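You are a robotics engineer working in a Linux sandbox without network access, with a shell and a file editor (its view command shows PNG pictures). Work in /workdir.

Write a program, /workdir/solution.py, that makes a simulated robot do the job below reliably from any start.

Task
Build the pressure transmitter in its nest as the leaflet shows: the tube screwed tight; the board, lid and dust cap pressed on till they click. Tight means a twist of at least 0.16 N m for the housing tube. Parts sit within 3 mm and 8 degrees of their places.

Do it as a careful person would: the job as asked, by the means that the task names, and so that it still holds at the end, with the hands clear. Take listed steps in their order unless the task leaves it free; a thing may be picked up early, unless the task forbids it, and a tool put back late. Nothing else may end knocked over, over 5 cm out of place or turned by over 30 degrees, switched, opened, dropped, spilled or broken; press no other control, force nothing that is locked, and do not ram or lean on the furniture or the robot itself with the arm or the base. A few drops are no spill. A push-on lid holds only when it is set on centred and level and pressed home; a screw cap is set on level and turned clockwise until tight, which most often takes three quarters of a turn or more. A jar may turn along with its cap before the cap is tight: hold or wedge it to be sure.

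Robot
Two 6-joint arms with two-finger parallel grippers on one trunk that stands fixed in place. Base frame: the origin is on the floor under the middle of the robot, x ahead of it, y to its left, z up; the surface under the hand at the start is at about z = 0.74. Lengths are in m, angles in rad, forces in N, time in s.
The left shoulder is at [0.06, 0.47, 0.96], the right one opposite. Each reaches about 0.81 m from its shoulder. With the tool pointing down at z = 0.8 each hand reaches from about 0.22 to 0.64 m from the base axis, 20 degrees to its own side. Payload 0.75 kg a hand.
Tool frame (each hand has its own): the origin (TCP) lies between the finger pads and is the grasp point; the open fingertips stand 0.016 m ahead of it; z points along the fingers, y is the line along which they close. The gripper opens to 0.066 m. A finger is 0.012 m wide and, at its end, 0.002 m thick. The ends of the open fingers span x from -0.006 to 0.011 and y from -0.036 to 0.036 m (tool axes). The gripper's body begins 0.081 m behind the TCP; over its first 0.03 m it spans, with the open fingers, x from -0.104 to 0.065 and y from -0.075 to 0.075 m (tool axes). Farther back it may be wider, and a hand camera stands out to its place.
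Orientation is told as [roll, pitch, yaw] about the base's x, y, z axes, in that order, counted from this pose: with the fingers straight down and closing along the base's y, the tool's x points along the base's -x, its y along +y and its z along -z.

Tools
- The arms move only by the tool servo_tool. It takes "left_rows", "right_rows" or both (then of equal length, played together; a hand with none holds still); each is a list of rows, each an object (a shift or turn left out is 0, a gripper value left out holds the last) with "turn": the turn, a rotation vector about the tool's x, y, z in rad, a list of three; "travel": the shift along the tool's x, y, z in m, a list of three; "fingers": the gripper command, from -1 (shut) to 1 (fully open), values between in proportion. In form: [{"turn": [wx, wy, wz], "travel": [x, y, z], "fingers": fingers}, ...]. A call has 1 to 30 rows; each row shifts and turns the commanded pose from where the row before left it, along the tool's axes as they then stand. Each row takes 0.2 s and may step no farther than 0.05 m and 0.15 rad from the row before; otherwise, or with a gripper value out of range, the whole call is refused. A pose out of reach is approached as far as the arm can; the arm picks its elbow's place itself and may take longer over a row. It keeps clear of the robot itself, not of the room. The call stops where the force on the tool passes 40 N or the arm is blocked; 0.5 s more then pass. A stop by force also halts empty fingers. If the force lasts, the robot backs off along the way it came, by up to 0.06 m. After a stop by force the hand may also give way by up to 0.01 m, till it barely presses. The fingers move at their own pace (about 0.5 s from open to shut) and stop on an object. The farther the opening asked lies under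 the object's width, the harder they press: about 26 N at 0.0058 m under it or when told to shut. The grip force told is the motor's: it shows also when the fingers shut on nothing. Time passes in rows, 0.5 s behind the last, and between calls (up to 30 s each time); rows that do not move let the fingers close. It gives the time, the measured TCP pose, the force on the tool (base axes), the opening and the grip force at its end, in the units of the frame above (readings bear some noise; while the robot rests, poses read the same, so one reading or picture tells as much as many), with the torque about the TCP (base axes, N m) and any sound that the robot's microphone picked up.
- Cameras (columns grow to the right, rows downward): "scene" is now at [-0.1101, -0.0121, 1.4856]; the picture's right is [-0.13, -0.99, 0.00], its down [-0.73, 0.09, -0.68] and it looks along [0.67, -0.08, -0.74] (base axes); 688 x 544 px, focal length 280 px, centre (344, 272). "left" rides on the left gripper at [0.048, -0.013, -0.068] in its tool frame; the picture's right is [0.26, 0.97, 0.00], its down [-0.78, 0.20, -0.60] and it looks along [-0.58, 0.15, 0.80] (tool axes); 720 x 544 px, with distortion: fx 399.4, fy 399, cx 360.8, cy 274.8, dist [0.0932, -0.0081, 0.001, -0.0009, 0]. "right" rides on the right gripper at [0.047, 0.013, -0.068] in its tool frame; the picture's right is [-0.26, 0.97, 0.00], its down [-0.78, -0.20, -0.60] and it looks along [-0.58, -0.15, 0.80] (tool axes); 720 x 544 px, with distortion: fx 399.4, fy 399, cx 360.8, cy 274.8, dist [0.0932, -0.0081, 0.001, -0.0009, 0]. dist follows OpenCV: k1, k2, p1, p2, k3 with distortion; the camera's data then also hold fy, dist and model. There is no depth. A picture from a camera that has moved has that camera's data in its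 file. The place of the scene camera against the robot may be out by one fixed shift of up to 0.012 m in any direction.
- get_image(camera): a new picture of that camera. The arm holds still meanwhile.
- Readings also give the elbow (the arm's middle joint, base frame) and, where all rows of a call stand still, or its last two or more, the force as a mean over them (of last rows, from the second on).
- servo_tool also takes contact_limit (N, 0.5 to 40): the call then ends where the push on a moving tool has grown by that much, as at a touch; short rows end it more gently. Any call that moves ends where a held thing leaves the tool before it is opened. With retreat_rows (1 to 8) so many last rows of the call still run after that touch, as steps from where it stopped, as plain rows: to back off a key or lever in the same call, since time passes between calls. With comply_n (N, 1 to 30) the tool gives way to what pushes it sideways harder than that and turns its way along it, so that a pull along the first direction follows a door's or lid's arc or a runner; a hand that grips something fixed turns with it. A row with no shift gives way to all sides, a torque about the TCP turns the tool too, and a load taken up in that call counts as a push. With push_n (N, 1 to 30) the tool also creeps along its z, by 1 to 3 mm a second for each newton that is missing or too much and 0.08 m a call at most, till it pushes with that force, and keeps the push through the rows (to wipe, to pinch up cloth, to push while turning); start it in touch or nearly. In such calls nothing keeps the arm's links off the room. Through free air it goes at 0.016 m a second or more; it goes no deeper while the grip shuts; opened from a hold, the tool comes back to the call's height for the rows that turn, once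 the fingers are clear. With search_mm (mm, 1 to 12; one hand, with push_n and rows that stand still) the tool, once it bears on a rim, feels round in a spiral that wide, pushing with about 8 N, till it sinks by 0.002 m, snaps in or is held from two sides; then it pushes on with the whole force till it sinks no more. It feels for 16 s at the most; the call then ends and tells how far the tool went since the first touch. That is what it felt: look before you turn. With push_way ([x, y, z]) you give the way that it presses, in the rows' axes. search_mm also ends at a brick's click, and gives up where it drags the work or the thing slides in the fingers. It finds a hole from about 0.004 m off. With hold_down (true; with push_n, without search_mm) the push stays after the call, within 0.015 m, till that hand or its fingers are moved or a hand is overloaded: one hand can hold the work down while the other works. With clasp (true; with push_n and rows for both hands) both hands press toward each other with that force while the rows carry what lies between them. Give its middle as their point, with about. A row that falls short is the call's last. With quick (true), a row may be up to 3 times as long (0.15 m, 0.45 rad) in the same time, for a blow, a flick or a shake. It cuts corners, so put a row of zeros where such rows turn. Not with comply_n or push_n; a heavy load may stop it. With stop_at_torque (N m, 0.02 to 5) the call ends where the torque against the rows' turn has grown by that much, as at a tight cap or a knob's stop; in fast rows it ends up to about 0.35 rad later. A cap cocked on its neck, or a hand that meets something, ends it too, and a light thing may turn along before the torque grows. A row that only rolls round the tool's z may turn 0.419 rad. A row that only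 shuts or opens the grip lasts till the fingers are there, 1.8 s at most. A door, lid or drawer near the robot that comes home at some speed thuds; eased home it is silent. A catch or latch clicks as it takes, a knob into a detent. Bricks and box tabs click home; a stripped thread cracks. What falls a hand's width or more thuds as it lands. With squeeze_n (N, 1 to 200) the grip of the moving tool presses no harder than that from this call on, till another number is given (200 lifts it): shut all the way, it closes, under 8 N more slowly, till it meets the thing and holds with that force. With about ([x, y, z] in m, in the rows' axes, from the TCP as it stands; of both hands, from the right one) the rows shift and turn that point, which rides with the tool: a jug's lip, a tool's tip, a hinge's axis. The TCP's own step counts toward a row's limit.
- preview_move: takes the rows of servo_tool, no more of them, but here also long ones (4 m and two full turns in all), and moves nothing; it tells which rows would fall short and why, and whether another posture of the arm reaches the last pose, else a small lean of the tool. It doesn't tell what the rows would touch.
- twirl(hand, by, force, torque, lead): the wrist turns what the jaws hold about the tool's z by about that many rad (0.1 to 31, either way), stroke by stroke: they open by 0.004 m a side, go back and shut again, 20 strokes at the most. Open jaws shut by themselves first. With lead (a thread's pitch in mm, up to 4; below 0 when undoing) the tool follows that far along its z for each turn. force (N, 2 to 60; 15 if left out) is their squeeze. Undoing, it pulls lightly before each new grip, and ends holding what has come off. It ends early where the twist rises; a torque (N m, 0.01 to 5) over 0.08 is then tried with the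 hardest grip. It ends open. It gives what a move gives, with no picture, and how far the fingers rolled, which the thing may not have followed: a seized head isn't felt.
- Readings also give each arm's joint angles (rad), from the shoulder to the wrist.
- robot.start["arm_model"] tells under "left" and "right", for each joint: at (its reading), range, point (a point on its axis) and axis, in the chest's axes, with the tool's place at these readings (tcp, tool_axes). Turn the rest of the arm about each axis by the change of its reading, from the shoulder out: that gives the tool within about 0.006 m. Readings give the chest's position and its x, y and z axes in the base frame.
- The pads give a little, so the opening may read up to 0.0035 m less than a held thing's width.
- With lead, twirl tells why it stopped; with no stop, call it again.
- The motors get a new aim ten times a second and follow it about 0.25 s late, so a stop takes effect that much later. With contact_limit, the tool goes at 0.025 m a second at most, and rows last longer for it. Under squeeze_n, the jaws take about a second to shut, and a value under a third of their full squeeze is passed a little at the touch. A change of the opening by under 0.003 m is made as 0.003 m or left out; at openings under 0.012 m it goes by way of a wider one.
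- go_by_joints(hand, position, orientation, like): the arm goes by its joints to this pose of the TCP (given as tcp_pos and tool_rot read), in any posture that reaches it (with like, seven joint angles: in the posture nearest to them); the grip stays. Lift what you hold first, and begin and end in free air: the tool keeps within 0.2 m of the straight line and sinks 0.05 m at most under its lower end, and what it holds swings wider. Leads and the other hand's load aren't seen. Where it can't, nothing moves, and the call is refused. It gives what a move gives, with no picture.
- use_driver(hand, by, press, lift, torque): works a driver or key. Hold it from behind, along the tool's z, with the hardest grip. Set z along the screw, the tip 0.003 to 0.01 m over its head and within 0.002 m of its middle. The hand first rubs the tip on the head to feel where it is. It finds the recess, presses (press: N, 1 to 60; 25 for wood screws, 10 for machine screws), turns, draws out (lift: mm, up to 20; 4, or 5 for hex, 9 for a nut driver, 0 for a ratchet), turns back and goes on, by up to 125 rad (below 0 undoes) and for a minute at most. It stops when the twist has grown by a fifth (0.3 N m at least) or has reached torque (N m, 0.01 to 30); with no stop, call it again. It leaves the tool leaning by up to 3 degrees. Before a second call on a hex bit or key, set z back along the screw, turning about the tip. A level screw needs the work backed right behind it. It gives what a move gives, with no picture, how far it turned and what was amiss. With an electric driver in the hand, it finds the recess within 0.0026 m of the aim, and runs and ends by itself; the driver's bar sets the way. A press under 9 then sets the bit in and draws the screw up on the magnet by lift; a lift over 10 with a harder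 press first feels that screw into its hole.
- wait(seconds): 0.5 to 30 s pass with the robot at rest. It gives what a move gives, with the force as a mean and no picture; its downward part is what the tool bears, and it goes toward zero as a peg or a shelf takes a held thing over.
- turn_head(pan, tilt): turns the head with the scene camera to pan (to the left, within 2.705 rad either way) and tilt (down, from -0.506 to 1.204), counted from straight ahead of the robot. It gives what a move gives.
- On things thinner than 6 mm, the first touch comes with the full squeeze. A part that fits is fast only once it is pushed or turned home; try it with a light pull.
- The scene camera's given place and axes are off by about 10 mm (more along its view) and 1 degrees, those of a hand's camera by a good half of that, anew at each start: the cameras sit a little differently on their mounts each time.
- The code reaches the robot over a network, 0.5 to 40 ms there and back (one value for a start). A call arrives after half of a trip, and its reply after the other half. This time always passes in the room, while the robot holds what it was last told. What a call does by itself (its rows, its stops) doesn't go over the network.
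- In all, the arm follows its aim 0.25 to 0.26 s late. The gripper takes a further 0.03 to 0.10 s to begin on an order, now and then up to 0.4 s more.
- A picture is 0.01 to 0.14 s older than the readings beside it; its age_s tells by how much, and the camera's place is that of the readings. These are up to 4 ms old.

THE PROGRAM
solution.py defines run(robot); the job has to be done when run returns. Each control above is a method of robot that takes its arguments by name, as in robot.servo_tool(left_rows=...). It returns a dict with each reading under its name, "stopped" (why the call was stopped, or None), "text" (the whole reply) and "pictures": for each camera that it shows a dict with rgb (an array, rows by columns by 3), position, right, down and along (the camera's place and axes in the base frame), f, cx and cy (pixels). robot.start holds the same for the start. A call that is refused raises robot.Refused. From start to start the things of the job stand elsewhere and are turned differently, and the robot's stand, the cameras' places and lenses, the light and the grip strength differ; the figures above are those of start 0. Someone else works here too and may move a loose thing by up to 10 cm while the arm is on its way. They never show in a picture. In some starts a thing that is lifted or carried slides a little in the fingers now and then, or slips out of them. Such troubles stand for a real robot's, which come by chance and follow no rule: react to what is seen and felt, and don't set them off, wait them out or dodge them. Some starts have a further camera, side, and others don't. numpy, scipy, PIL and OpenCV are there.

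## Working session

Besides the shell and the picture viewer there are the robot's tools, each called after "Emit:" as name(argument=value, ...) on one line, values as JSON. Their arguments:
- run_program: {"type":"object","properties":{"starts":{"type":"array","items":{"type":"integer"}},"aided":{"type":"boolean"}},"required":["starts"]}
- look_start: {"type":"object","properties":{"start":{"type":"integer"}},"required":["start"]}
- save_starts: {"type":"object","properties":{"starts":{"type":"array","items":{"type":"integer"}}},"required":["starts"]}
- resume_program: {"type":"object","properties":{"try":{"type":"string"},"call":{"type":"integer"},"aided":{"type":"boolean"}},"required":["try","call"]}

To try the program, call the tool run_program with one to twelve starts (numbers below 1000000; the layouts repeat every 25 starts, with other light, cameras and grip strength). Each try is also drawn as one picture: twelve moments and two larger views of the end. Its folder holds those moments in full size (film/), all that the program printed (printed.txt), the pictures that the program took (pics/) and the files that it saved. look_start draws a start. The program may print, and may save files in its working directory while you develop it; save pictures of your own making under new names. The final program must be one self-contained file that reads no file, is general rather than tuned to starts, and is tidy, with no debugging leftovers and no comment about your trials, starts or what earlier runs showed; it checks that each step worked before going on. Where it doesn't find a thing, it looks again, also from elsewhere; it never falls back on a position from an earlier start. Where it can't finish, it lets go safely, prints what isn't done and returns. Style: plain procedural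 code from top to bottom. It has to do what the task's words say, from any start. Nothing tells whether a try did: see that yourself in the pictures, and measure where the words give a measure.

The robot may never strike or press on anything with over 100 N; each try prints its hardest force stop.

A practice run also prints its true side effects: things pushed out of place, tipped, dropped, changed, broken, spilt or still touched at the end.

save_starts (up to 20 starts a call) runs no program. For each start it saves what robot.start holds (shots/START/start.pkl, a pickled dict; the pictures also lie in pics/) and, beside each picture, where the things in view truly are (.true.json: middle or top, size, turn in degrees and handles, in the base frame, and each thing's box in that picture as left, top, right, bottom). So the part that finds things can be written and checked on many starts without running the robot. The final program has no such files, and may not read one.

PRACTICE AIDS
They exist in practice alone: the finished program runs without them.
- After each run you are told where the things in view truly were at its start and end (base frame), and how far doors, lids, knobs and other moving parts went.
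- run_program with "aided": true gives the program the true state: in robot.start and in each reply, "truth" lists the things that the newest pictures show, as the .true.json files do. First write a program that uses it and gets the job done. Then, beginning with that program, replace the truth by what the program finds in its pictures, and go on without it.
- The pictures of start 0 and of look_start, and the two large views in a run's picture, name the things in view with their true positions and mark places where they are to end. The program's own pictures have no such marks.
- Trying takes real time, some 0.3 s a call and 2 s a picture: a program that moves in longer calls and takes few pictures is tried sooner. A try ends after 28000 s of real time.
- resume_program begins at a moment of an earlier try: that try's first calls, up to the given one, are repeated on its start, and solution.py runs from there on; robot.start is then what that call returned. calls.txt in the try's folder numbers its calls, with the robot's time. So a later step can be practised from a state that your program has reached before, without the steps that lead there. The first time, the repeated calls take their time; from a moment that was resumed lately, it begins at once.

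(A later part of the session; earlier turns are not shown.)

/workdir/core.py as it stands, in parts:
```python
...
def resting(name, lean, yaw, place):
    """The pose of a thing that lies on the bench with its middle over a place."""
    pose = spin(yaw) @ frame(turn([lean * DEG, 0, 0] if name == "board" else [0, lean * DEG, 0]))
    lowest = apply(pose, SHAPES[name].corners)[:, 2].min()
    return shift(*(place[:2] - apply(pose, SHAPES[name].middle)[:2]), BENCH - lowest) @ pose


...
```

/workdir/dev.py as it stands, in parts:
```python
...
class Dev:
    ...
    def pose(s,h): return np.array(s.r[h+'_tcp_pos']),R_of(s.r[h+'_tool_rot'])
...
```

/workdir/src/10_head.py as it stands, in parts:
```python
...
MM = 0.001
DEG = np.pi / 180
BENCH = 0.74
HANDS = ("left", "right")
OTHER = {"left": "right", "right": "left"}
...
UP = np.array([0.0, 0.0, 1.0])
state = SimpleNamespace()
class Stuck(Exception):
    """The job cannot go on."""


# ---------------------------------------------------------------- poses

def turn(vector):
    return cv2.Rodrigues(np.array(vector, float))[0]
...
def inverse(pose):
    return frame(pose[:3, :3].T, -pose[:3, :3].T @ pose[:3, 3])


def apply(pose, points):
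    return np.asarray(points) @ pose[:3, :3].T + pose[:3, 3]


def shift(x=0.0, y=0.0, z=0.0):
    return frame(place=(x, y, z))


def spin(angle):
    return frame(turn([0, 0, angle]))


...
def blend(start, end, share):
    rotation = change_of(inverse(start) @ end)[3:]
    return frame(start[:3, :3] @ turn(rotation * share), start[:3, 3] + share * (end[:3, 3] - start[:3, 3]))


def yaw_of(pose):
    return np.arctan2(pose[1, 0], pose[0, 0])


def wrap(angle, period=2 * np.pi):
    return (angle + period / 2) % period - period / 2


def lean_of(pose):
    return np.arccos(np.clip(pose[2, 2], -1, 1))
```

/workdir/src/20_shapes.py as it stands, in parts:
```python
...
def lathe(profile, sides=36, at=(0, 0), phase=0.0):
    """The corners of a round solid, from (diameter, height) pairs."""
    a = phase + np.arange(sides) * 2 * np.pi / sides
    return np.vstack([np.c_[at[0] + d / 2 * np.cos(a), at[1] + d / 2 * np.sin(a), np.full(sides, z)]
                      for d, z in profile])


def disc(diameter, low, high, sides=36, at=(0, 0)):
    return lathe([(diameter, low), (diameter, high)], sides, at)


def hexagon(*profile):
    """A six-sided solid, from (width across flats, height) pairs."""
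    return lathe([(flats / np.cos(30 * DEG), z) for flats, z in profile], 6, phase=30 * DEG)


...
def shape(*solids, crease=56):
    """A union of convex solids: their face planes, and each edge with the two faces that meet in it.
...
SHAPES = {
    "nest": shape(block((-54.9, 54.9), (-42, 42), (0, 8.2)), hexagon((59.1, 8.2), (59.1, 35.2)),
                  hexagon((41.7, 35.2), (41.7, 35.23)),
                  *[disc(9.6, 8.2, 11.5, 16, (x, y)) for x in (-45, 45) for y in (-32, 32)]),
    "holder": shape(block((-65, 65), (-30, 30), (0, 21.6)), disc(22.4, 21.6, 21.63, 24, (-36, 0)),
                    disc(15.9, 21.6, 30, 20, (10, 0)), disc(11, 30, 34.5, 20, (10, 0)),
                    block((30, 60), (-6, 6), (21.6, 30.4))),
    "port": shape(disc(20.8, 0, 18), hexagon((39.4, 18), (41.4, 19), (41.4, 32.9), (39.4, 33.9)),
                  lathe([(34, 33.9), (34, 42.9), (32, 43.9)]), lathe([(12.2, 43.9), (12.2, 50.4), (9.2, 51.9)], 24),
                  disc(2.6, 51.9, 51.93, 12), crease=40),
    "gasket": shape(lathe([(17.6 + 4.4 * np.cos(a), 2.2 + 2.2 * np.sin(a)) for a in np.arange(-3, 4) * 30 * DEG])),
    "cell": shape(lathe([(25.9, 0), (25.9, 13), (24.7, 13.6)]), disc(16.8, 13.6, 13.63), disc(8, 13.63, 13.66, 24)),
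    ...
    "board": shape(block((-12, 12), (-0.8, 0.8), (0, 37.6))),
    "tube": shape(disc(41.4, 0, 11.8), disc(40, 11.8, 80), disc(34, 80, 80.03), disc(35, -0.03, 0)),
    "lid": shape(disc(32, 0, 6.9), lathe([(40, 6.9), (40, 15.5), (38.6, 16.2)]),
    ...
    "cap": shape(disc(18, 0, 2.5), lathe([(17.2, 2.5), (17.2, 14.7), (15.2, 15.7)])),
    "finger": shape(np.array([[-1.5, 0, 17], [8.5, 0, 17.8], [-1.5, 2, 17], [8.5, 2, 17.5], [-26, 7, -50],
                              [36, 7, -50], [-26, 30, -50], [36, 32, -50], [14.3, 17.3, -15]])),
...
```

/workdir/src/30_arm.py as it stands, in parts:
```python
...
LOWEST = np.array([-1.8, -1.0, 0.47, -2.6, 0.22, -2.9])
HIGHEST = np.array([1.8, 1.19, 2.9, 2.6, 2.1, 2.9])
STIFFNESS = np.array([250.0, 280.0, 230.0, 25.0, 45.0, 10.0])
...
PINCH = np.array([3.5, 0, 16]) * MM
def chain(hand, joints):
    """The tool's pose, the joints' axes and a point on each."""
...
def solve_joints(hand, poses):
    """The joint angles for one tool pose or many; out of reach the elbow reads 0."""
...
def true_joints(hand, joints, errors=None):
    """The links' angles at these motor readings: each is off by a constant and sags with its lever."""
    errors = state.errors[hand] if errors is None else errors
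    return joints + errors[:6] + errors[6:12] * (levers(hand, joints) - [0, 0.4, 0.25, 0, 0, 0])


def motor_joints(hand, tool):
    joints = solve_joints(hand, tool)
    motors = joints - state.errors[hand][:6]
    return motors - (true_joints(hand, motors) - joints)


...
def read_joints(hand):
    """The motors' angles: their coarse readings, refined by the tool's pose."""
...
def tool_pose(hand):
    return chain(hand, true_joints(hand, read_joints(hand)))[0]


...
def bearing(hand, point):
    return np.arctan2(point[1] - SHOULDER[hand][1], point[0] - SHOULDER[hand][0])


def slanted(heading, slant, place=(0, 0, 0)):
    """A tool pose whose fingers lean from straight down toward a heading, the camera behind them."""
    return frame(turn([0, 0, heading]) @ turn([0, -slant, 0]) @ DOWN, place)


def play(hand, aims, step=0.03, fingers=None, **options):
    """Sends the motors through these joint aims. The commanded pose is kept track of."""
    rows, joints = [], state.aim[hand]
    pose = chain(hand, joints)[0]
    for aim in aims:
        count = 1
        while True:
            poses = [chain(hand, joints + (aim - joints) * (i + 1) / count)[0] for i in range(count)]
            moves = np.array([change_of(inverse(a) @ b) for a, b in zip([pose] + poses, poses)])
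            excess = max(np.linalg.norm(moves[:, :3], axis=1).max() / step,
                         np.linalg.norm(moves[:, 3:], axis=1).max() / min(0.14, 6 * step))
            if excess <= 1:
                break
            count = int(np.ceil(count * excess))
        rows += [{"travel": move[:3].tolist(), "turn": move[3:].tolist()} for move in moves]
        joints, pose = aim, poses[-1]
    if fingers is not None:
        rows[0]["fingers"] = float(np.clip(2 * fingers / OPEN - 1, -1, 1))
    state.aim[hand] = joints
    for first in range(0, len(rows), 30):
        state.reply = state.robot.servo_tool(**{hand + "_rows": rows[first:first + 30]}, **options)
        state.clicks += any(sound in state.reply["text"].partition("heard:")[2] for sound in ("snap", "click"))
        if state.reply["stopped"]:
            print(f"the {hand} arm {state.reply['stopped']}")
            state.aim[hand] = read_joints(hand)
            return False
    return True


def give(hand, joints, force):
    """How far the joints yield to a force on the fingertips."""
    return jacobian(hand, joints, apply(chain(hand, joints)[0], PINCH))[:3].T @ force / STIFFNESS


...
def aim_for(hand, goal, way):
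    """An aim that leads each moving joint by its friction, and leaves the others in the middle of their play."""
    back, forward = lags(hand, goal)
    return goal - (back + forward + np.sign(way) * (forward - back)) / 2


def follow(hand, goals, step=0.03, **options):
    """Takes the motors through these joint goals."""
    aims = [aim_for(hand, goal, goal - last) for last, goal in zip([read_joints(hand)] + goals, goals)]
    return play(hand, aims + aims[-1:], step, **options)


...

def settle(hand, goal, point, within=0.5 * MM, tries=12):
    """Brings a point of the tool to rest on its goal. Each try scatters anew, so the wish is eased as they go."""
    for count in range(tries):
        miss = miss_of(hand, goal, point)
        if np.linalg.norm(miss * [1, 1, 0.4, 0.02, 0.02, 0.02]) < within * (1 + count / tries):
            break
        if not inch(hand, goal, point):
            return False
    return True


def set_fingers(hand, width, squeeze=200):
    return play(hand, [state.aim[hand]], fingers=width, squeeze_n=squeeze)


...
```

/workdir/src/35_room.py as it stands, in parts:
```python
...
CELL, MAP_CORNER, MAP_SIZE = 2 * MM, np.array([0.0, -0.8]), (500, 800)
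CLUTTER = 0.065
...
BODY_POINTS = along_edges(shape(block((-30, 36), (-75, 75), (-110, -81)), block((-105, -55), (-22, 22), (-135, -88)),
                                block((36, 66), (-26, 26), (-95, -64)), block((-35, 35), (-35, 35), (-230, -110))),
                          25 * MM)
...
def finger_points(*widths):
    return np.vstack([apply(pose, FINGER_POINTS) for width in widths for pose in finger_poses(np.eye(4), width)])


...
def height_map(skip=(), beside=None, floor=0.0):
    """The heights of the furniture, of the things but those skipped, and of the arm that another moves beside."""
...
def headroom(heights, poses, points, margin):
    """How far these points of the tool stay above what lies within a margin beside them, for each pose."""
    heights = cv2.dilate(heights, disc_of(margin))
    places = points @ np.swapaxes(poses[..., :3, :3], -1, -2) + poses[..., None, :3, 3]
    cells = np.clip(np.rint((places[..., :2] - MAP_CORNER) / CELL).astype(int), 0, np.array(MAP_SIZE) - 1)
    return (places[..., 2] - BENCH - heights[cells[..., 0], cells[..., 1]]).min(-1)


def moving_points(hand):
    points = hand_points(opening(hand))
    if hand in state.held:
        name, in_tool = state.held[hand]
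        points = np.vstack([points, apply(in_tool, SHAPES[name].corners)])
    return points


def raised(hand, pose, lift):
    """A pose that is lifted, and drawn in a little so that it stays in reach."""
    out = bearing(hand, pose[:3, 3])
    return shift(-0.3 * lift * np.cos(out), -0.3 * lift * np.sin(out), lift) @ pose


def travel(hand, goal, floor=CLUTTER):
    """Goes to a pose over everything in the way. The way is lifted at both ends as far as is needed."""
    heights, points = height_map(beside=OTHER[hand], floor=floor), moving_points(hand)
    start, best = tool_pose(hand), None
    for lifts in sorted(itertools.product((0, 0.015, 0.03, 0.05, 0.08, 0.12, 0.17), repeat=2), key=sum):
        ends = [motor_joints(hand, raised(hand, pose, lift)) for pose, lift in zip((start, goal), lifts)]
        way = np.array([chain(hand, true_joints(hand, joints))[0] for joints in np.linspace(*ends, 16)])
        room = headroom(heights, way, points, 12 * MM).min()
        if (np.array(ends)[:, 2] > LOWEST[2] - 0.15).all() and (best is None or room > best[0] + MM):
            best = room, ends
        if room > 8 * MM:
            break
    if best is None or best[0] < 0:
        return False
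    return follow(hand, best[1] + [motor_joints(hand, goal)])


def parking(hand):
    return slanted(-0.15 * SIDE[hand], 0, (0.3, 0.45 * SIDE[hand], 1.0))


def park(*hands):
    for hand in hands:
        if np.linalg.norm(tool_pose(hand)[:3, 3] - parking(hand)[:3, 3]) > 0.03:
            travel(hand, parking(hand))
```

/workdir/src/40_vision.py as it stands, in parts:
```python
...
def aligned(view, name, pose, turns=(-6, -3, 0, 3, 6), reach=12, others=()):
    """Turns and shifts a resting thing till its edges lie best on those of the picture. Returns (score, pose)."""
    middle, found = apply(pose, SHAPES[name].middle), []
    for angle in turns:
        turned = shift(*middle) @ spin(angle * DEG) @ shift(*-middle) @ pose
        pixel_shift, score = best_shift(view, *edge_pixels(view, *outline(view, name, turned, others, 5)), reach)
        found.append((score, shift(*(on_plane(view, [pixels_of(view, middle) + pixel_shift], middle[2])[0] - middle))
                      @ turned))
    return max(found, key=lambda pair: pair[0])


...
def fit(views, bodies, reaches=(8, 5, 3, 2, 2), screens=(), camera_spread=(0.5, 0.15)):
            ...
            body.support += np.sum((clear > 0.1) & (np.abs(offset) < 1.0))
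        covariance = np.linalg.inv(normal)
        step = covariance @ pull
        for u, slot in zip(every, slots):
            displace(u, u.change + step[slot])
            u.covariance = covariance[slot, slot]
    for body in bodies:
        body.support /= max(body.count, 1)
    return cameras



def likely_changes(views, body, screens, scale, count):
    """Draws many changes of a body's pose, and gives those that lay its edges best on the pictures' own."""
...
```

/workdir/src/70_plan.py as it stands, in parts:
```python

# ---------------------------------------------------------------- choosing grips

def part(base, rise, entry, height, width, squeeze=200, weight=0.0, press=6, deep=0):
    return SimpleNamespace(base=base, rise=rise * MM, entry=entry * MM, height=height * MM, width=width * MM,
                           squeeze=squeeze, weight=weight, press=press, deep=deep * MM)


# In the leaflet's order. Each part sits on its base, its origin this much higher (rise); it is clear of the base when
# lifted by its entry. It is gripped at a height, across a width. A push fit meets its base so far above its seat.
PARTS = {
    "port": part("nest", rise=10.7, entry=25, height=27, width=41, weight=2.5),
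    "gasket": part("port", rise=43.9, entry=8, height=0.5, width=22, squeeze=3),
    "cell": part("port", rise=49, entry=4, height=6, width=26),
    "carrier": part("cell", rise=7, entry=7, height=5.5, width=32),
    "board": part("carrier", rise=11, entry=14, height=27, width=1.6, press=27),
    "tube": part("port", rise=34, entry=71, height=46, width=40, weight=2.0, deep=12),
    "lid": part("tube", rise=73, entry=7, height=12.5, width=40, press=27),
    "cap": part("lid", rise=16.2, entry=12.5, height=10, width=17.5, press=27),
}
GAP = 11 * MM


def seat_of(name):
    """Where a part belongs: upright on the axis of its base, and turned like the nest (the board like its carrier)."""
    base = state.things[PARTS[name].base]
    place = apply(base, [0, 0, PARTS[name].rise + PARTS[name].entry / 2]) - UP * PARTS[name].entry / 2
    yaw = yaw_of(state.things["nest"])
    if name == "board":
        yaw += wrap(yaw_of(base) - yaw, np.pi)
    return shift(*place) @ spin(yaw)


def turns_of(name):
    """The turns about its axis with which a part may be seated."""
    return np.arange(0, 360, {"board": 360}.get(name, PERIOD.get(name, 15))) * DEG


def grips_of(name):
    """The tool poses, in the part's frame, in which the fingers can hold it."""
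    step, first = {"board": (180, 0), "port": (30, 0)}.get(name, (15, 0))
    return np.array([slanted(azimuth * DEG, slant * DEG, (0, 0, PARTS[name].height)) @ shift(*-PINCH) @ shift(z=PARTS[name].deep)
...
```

```bash
cd /workdir; python3 - <<'EOF'
s=open('src/10_head.py').read()
s=s.replace('''    """The job cannot go on."""
''','''    """The job cannot go on."""


class Lost(Exception):
    """The part in work is not where it was thought to be."""
''')
s=s.replace('''def lean_of(pose):
    return np.arccos(np.clip(pose[2, 2], -1, 1))
''','''def lean_of(pose):
    return np.arccos(np.clip(pose[2, 2], -1, 1))


def about(point, pose):
    """A motion that is made about a point instead of the origin."""
    return shift(*point) @ pose @ shift(*-point)
''')
open('src/10_head.py','w').write(s)

s=open('src/20_shapes.py').read()
a=s.index('    "port": shape');b=s.index('    "gasket": shape')
s=s[:a]+'''    "port": shape(disc(20.8, 0, 17.9), hexagon((39.4, 17.9), (41.4, 19.2), (41.4, 32.9), (39.4, 34.2)),
                  lathe([(34.2, 34.2), (34.2, 42.9), (31.8, 44)]), lathe([(12.2, 44), (12.2, 50.8), (9.6, 52.2)], 24),
                  disc(2.6, 52.2, 52.23, 12), crease=40),
'''+s[b:]
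a=s.index('    "tube": shape');b=s.index('    "finger": shape')
s=s[:a]+'''    "tube": shape(lathe([(41.5, 0), (41.5, 11.4), (40, 12)]), disc(40, 12, 80), disc(34, 80, 80.03),
                  disc(35, -0.03, 0)),
    "lid": shape(disc(32, 0, 6.9), lathe([(39.7, 6.9), (39.7, 15.3), (36.8, 17)]),
                 lathe([(11.9, 17), (11.9, 28), (10.4, 28.8)], 24)),
    "cap": shape(lathe([(18.9, 0), (18.9, 0.9), (17.2, 14.7), (15.6, 15.7)])),
'''+s[b:]
open('src/20_shapes.py','w').write(s)

s=open('src/30_arm.py').read()
s=s.replace('''            print(f"the {hand} arm {state.reply['stopped']}")
            state.aim[hand] = read_joints(hand)
''','''            state.aim[hand] = read_joints(hand)
            if "left the tool" in state.reply["stopped"] and hand in state.held:
                raise Lost
''')
s=s.replace("def settle(hand, goal, point, within=0.5 * MM, tries=12):","def settle(hand, goal, point=PINCH, within=0.6 * MM, tries=10):")
s=s.replace('''def set_fingers(''','''def bear(hand, push, torque=0.0):
    """Stays in place, bearing down with a force and twisting clockwise about the upright with a torque."""
    joints = read_joints(hand)
    yielded = give(hand, joints, -push * UP) - chain(hand, joints)[1][:, 2] * torque / STIFFNESS
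    return play(hand, [aim_for(hand, joints, np.where(np.abs(yielded) > 2 * MM, yielded, 0)) + yielded] * 3)


def set_fingers(''')
open('src/30_arm.py','w').write(s)

s=open('src/35_room.py').read()
a=s.index('def raised(');b=s.index('def parking(')
s=s[:a]+'''def raised(hand, pose, lift):
    """A pose that is lifted, and drawn in as far as is needed to stay in reach."""
    out = bearing(hand, pose[:3, 3])
    for draw in np.linspace(0, 0.6, 5) * lift:
        lifted = shift(-draw * np.cos(out), -draw * np.sin(out), lift) @ pose
        if motor_joints(hand, lifted)[2] > LOWEST[2] + 0.1:
            break
    return lifted


def travel(hand, goal, floor=CLUTTER):
    """Goes to a pose over everything in the way. The way is lifted at both ends as far as is needed."""
    heights, points = height_map(beside=OTHER[hand], floor=floor), moving_points(hand)
    start, best = tool_pose(hand), None
    for lifts in sorted(itertools.product((0, 0.015, 0.03, 0.05, 0.08, 0.12, 0.17), repeat=2), key=sum):
        ends = [raised(hand, pose, lift) for pose, lift in zip((start, goal), lifts)]
        way = np.linspace(*(motor_joints(hand, end) for end in ends), 20)
        poses = np.array([chain(hand, true_joints(hand, joints))[0] for joints in way])
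        room = headroom(heights, poses, points, 12 * MM).min()
        if way[:, 2].min() > LOWEST[2] - 0.15 and (best is None or room > best[0] + MM):
            best = room, ends
            if room > 10 * MM:
                break
    if best is None or best[0] < 0:
        return False
    first, last = best[1]
    stops = blend(start, first, 0.5), first, last, blend(last, goal, 0.5), goal
    return follow(hand, [motor_joints(hand, pose) for pose in stops])


'''+s[b:]
open('src/35_room.py','w').write(s)

s=open('src/40_vision.py').read()
s=s.replace("shift(*middle) @ spin(angle * DEG) @ shift(*-middle) @ pose","about(middle, spin(angle * DEG)) @ pose").replace("    return cameras\n\n\n\n","    return cameras\n\n\n")
open('src/40_vision.py','w').write(s)

open('src/70_plan.py','w').write('''
# ---------------------------------------------------------------- choosing grips

def part(base, rise, entry, height, width, stop=0.0, squeeze=200, weight=0.0, clicks=False):
    return SimpleNamespace(base=base, rise=rise * MM, entry=entry * MM, height=height * MM, width=width * MM,
                           stop=stop * MM, squeeze=squeeze, weight=weight, clicks=clicks)


# In the leaflet's order. Each part sits on its base, its foot this much higher (rise), and is clear of the stack when
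# lifted by its entry. It is gripped at a height, across a width, and let go so far above its seat (stop).
PARTS = {
    "port": part("nest", rise=10.5, entry=25, height=28, width=41, weight=2.5),
    "gasket": part("port", rise=44.1, entry=8, height=0.5, width=22, stop=2, squeeze=3),
    "cell": part("port", rise=48.8, entry=4, height=6, width=26),
    "carrier": part("cell", rise=7, entry=7, height=5.5, width=32),
    "board": part("carrier", rise=11, entry=14, height=25, width=1.6, clicks=True),
    "tube": part("port", rise=34.2, entry=71, height=46, width=40, stop=4.5, weight=2.0),
    "lid": part("tube", rise=73.1, entry=7, height=11, width=40, clicks=True),
    "cap": part("lid", rise=17, entry=12, height=7, width=17.5, clicks=True),
}
GAP = 11 * MM


def seat_of(name):
    """Where a part belongs: upright on the axis of its base, and turned like the nest (the board like its carrier)."""
    base = state.things[PARTS[name].base]
    yaw = yaw_of(state.things["nest"])
    if name == "board":
        yaw += wrap(yaw_of(base) - yaw, np.pi)
    return shift(*apply(base, [0, 0, PARTS[name].rise])) @ spin(yaw)


def seats_of(name):
    """The seat with each turn about its axis that the part may have."""
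    step = 360 if name == "board" else PERIOD.get(name, 15)
    return np.array([seat_of(name) @ spin(angle * DEG) for angle in range(0, 360, step)])


def grips_of(name, pose):
    """The tool poses, in the part's frame, in which the fingers can hold it. They reach well round one that lies."""
    deep = 0.3 * PARTS[name].width * (abs(pose[2, 2]) < 0.9)
    grips = np.array([slanted(azimuth * DEG, slant * DEG, (0, 0, PARTS[name].height)) @ shift(*-PINCH) @ shift(z=deep)
                      for azimuth in range(0, 360, {"board": 180, "port": 30}.get(name, 15))
                      for slant in range(-180, 180, 6)])
    return grips[[apply(inverse(grip), SHAPES[name].corners)[:, 2].min() > -0.058 for grip in grips]]


def width_of(name, grips):
    """The width between the fingers, which for the port depends on whether they meet its flats or its corners."""
    if name != "port":
        return np.full(grips.shape[:-2], PARTS[name].width)
    return np.ptp(grips[..., :3, 1] @ SHAPES[name].corners.T, axis=-1) - 0.4 * MM


def strain(hand, poses):
    """How awkward tool poses are for an arm; without bounds if it cannot take them."""
    joints = solve_joints(hand, poses) - state.errors[hand][:6]
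    spare = np.minimum(joints - LOWEST, HIGHEST - joints)
    slant = np.arccos(np.clip(-poses[..., 2, 2], -1, 1))
    cost = ((slant / 0.5) ** 2 + (joints[..., 3] / 0.9) ** 2 + (joints[..., 5] / 1.5) ** 2
            + (np.maximum(1.2 - joints[..., 2], 0) / 0.35) ** 2 + (np.maximum(0.3 - spare, 0) ** 2).sum(-1) * 20)
    return np.where((spare > 0.04).all(-1) & (slant < 70 * DEG), cost, np.inf)


def grip_costs(hand, name, poses, grips, lift=0.03):
    """What each grip costs on a part in each pose: the arm's strain, there and higher up, and any lack of room."""
    tools = poses[:, None] @ grips
    cost = np.where(np.abs(tools[..., 2, 1]) < 0.12, 0, np.inf)
    able = np.isfinite(cost)
    if able.any():
        cost[able] = (strain(hand, tools[able]) + strain(hand, shift(z=lift) @ tools[able])) / 2
    widths = np.broadcast_to(width_of(name, grips).round(3), cost.shape)
    heights = height_map((name, *state.built))
    for width in np.unique(widths[np.isfinite(cost)]):
        able = np.isfinite(cost) & (widths == width)
        fingers = finger_points(width, width + GAP)
        near, far = (headroom(heights, tools[able], fingers, margin) for margin in (2 * MM, 6 * MM))
        body = headroom(height_map((name,)), tools[able], BODY_POINTS, 8 * MM)
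        cost[able] += (np.where((near > 0.3 * MM) & (body > 5 * MM), 0, np.inf) + 1.5 * (far < 0)
                       + 0.7 * (width > PARTS[name].width + MM))
    return cost


def plan_move(name, start, goals, lift, onward=0.0):
    """The cheapest way to take a part from a pose to one of the goals, each of which may have an onward cost."""
    grips, best = grips_of(name, start), SimpleNamespace(cost=np.inf)
    for hand in HANDS:
        costs = grip_costs(hand, name, start[None], grips)[0]
        able = np.isfinite(costs)
        if able.any():
            costs = costs[able] + 1.3 * grip_costs(hand, name, goals, grips[able], lift) + np.reshape(onward, (-1, 1))
            goal, grip = np.unravel_index(costs.argmin(), costs.shape)
            if costs[goal, grip] < best.cost:
                best = SimpleNamespace(cost=costs[goal, grip], hand=hand, grip=grips[able][grip], goal=goals[goal])
    return best


def free_places(name):
    """Places on the mat with room around them: one in the middle and one on each side."""
    room = cv2.distanceTransform((height_map((name,)) == 0).astype(np.uint8), cv2.DIST_L2, 5) * CELL
    places = np.array(list(itertools.product(np.arange(0.28, 0.5, 0.01), np.arange(-0.4, 0.4, 0.01), [BENCH])))
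    room = room[tuple(np.rint((places[:, :2] - MAP_CORNER) / CELL).astype(int).T)] - SHAPES[name].radius
    return [places[(np.minimum(room, 0.05) - 0.15 * np.linalg.norm(places - (0.38, y, BENCH), axis=1)).argmax()]
            for y in (0, 0.2, -0.2)]


def plan(name):
    """The next move of a part: to its seat or, where that is awkward, to a place on the mat from which it is not."""
    start, seats, lift = state.things[name], seats_of(name), PARTS[name].entry + 0.014
    move = plan_move(name, start, seats, lift)
    move.relay = False
    if move.cost > 12 and name != "board":
        leans = {0, *(lean for lean in RESTS[name] if lean * DEG < lean_of(start) + 0.2)}
        rests = np.array([resting(name, lean, yaw * DEG, place) for place in free_places(name) for lean in leans
                          for yaw in range(0, 360, 30)])
        onward = [plan_move(name, rest, seats, lift).cost for rest in rests]
        relay = plan_move(name, start, rests, 0.03, np.minimum(onward, 60))
        if relay.cost + 3 < move.cost:
            move, relay.relay = relay, True
    if np.isinf(move.cost):
        raise Stuck(f"no grip was found on the {name}")
    return move
''')
EOF
```

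```text
(no output)
```

```bash
cd /workdir && wc -l src/*.py && cat src/10_head.py src/20_shapes.py
```

```text
   92 src/10_head.py
   72 src/20_shapes.py
  234 src/30_arm.py
  108 src/35_room.py
  238 src/40_vision.py
  131 src/45_colour.py
  120 src/50_calib.py
  102 src/60_find.py
  122 src/70_plan.py
  166 src/80_handle.py
   18 src/85_screw.py
   29 src/90_run.py
 1432 total
"""Builds the pressure transmitter in its nest.

The arms are first calibrated on the nest, which is screwed to the bench. Each part is then found, gripped,
measured in the fingers by both hand cameras, set on the stack and checked there. Poses are 4x4 matrices in the
base frame, in metres; shapes are given in millimetres.
"""
import itertools
from types import SimpleNamespace

import cv2
import numpy as np
from scipy.optimize import least_squares
from scipy.spatial import ConvexHull
from scipy.spatial.transform import Rotation

MM = 0.001
DEG = np.pi / 180
BENCH = 0.74
HANDS = ("left", "right")
OTHER = {"left": "right", "right": "left"}
SIDE = {"left": 1, "right": -1}
UP = np.array([0.0, 0.0, 1.0])

state = SimpleNamespace()


class Stuck(Exception):
    """The job cannot go on."""


class Lost(Exception):
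    """The part in work is not where it was thought to be."""


# ---------------------------------------------------------------- poses

def turn(vector):
    return cv2.Rodrigues(np.array(vector, float))[0]


def frame(axes=np.eye(3), place=(0, 0, 0)):
    pose = np.eye(4)
    pose[:3, :3], pose[:3, 3] = axes, place
    return pose


def inverse(pose):
    return frame(pose[:3, :3].T, -pose[:3, :3].T @ pose[:3, 3])


def apply(pose, points):
    return np.asarray(points) @ pose[:3, :3].T + pose[:3, 3]


def shift(x=0.0, y=0.0, z=0.0):
    return frame(place=(x, y, z))


def spin(angle):
    return frame(turn([0, 0, angle]))


def nudge(change):
    """The pose of a shift and a rotation vector."""
    return frame(turn(change[3:6]), change[:3])


def change_of(pose):
    return np.r_[pose[:3, 3], Rotation.from_matrix(pose[:3, :3]).as_rotvec()]


def blend(start, end, share):
    rotation = change_of(inverse(start) @ end)[3:]
    return frame(start[:3, :3] @ turn(rotation * share), start[:3, 3] + share * (end[:3, 3] - start[:3, 3]))


def yaw_of(pose):
    return np.arctan2(pose[1, 0], pose[0, 0])


def wrap(angle, period=2 * np.pi):
    return (angle + period / 2) % period - period / 2


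def lean_of(pose):
    return np.arccos(np.clip(pose[2, 2], -1, 1))


def about(point, pose):
    """A motion that is made about a point instead of the origin."""
    return shift(*point) @ pose @ shift(*-point)


# ---------------------------------------------------------------- shapes

def lathe(profile, sides=36, at=(0, 0), phase=0.0):
    """The corners of a round solid, from (diameter, height) pairs."""
    a = phase + np.arange(sides) * 2 * np.pi / sides
    return np.vstack([np.c_[at[0] + d / 2 * np.cos(a), at[1] + d / 2 * np.sin(a), np.full(sides, z)]
                      for d, z in profile])


def disc(diameter, low, high, sides=36, at=(0, 0)):
    return lathe([(diameter, low), (diameter, high)], sides, at)


def hexagon(*profile):
    """A six-sided solid, from (width across flats, height) pairs."""
    return lathe([(flats / np.cos(30 * DEG), z) for flats, z in profile], 6, phase=30 * DEG)


def block(xs, ys, zs):
    return np.array(list(itertools.product(xs, ys, zs)), float)


def shape(*solids, crease=56):
    """A union of convex solids: their face planes, and each edge with the two faces that meet in it.

    Edges show in a picture on the outline, and where the faces meet at more than the crease angle.
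    """
    ends, faces, planes = [], [], []
    for corners in solids:
        hull = ConvexHull(corners * MM)
        equations = hull.equations
        planes.append(equations[np.unique(equations.round(6), axis=0, return_index=True)[1]])
        for i, j in np.ndindex(hull.neighbors.shape):
            k = hull.neighbors[i, j]
            if k > i and equations[i, :3] @ equations[k, :3] < 0.9999:
                ends.append(hull.points[np.delete(hull.simplices[i], j)])
                faces.append(equations[[i, k]])
    faces = np.array(faces)
    corners = np.vstack(solids) * MM
    middle = (corners.min(0) + corners.max(0)) / 2
    return SimpleNamespace(solids=[s * MM for s in solids], corners=corners, planes=planes, ends=np.array(ends),
                           faces=faces, sharp=(faces[:, 0, :3] * faces[:, 1, :3]).sum(1) < np.cos(crease * DEG),
                           middle=middle, radius=np.linalg.norm(corners - middle, axis=1).max())


SHAPES = {
    "nest": shape(block((-54.9, 54.9), (-42, 42), (0, 8.2)), hexagon((59.1, 8.2), (59.1, 35.2)),
                  hexagon((41.7, 35.2), (41.7, 35.23)),
                  *[disc(9.6, 8.2, 11.5, 16, (x, y)) for x in (-45, 45) for y in (-32, 32)]),
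    "holder": shape(block((-65, 65), (-30, 30), (0, 21.6)), disc(22.4, 21.6, 21.63, 24, (-36, 0)),
                    disc(15.9, 21.6, 30, 20, (10, 0)), disc(11, 30, 34.5, 20, (10, 0)),
                    block((30, 60), (-6, 6), (21.6, 30.4))),
    "port": shape(disc(20.8, 0, 17.9), hexagon((39.4, 17.9), (41.4, 19.2), (41.4, 32.9), (39.4, 34.2)),
                  lathe([(34.2, 34.2), (34.2, 42.9), (31.8, 44)]), lathe([(12.2, 44), (12.2, 50.8), (9.6, 52.2)], 24),
                  disc(2.6, 52.2, 52.23, 12), crease=40),
    "gasket": shape(lathe([(17.6 + 4.4 * np.cos(a), 2.2 + 2.2 * np.sin(a)) for a in np.arange(-3, 4) * 30 * DEG])),
    "cell": shape(lathe([(25.9, 0), (25.9, 13), (24.7, 13.6)]), disc(16.8, 13.6, 13.63), disc(8, 13.63, 13.66, 24)),
    "carrier": shape(disc(31.9, 0, 10.9), *[block((9.5 * s, 14.7 * s), (-3.95, 3.95), (10.9, 24.8)) for s in (-1, 1)]),
    "board": shape(block((-12, 12), (-0.8, 0.8), (0, 37.6))),
    "tube": shape(lathe([(41.5, 0), (41.5, 11.4), (40, 12)]), disc(40, 12, 80), disc(34, 80, 80.03),
                  disc(35, -0.03, 0)),
    "lid": shape(disc(32, 0, 6.9), lathe([(39.7, 6.9), (39.7, 15.3), (36.8, 17)]),
                 lathe([(11.9, 17), (11.9, 28), (10.4, 28.8)], 24)),
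    "cap": shape(lathe([(18.9, 0), (18.9, 0.9), (17.2, 14.7), (15.6, 15.7)])),
    "finger": shape(np.array([[-1.5, 0, 17], [8.5, 0, 17.8], [-1.5, 2, 17], [8.5, 2, 17.5], [-26, 7, -50],
                              [36, 7, -50], [-26, 30, -50], [36, 32, -50], [14.3, 17.3, -15]])),
}

# The three straight edges that the hand's camera sees of a fingertip, in the tool frame with the fingers shut.
TIP_EDGES = MM * np.array([[(0.5, -0.09, 17.25), (6.5, 0.03, 17.48)], [(-3.31, 0.24, 13.8), (-13.69, 3.13, -15)],
                           [(8.29, 3.11, 14.55), (12.94, 13.05, -8.4)]])
```

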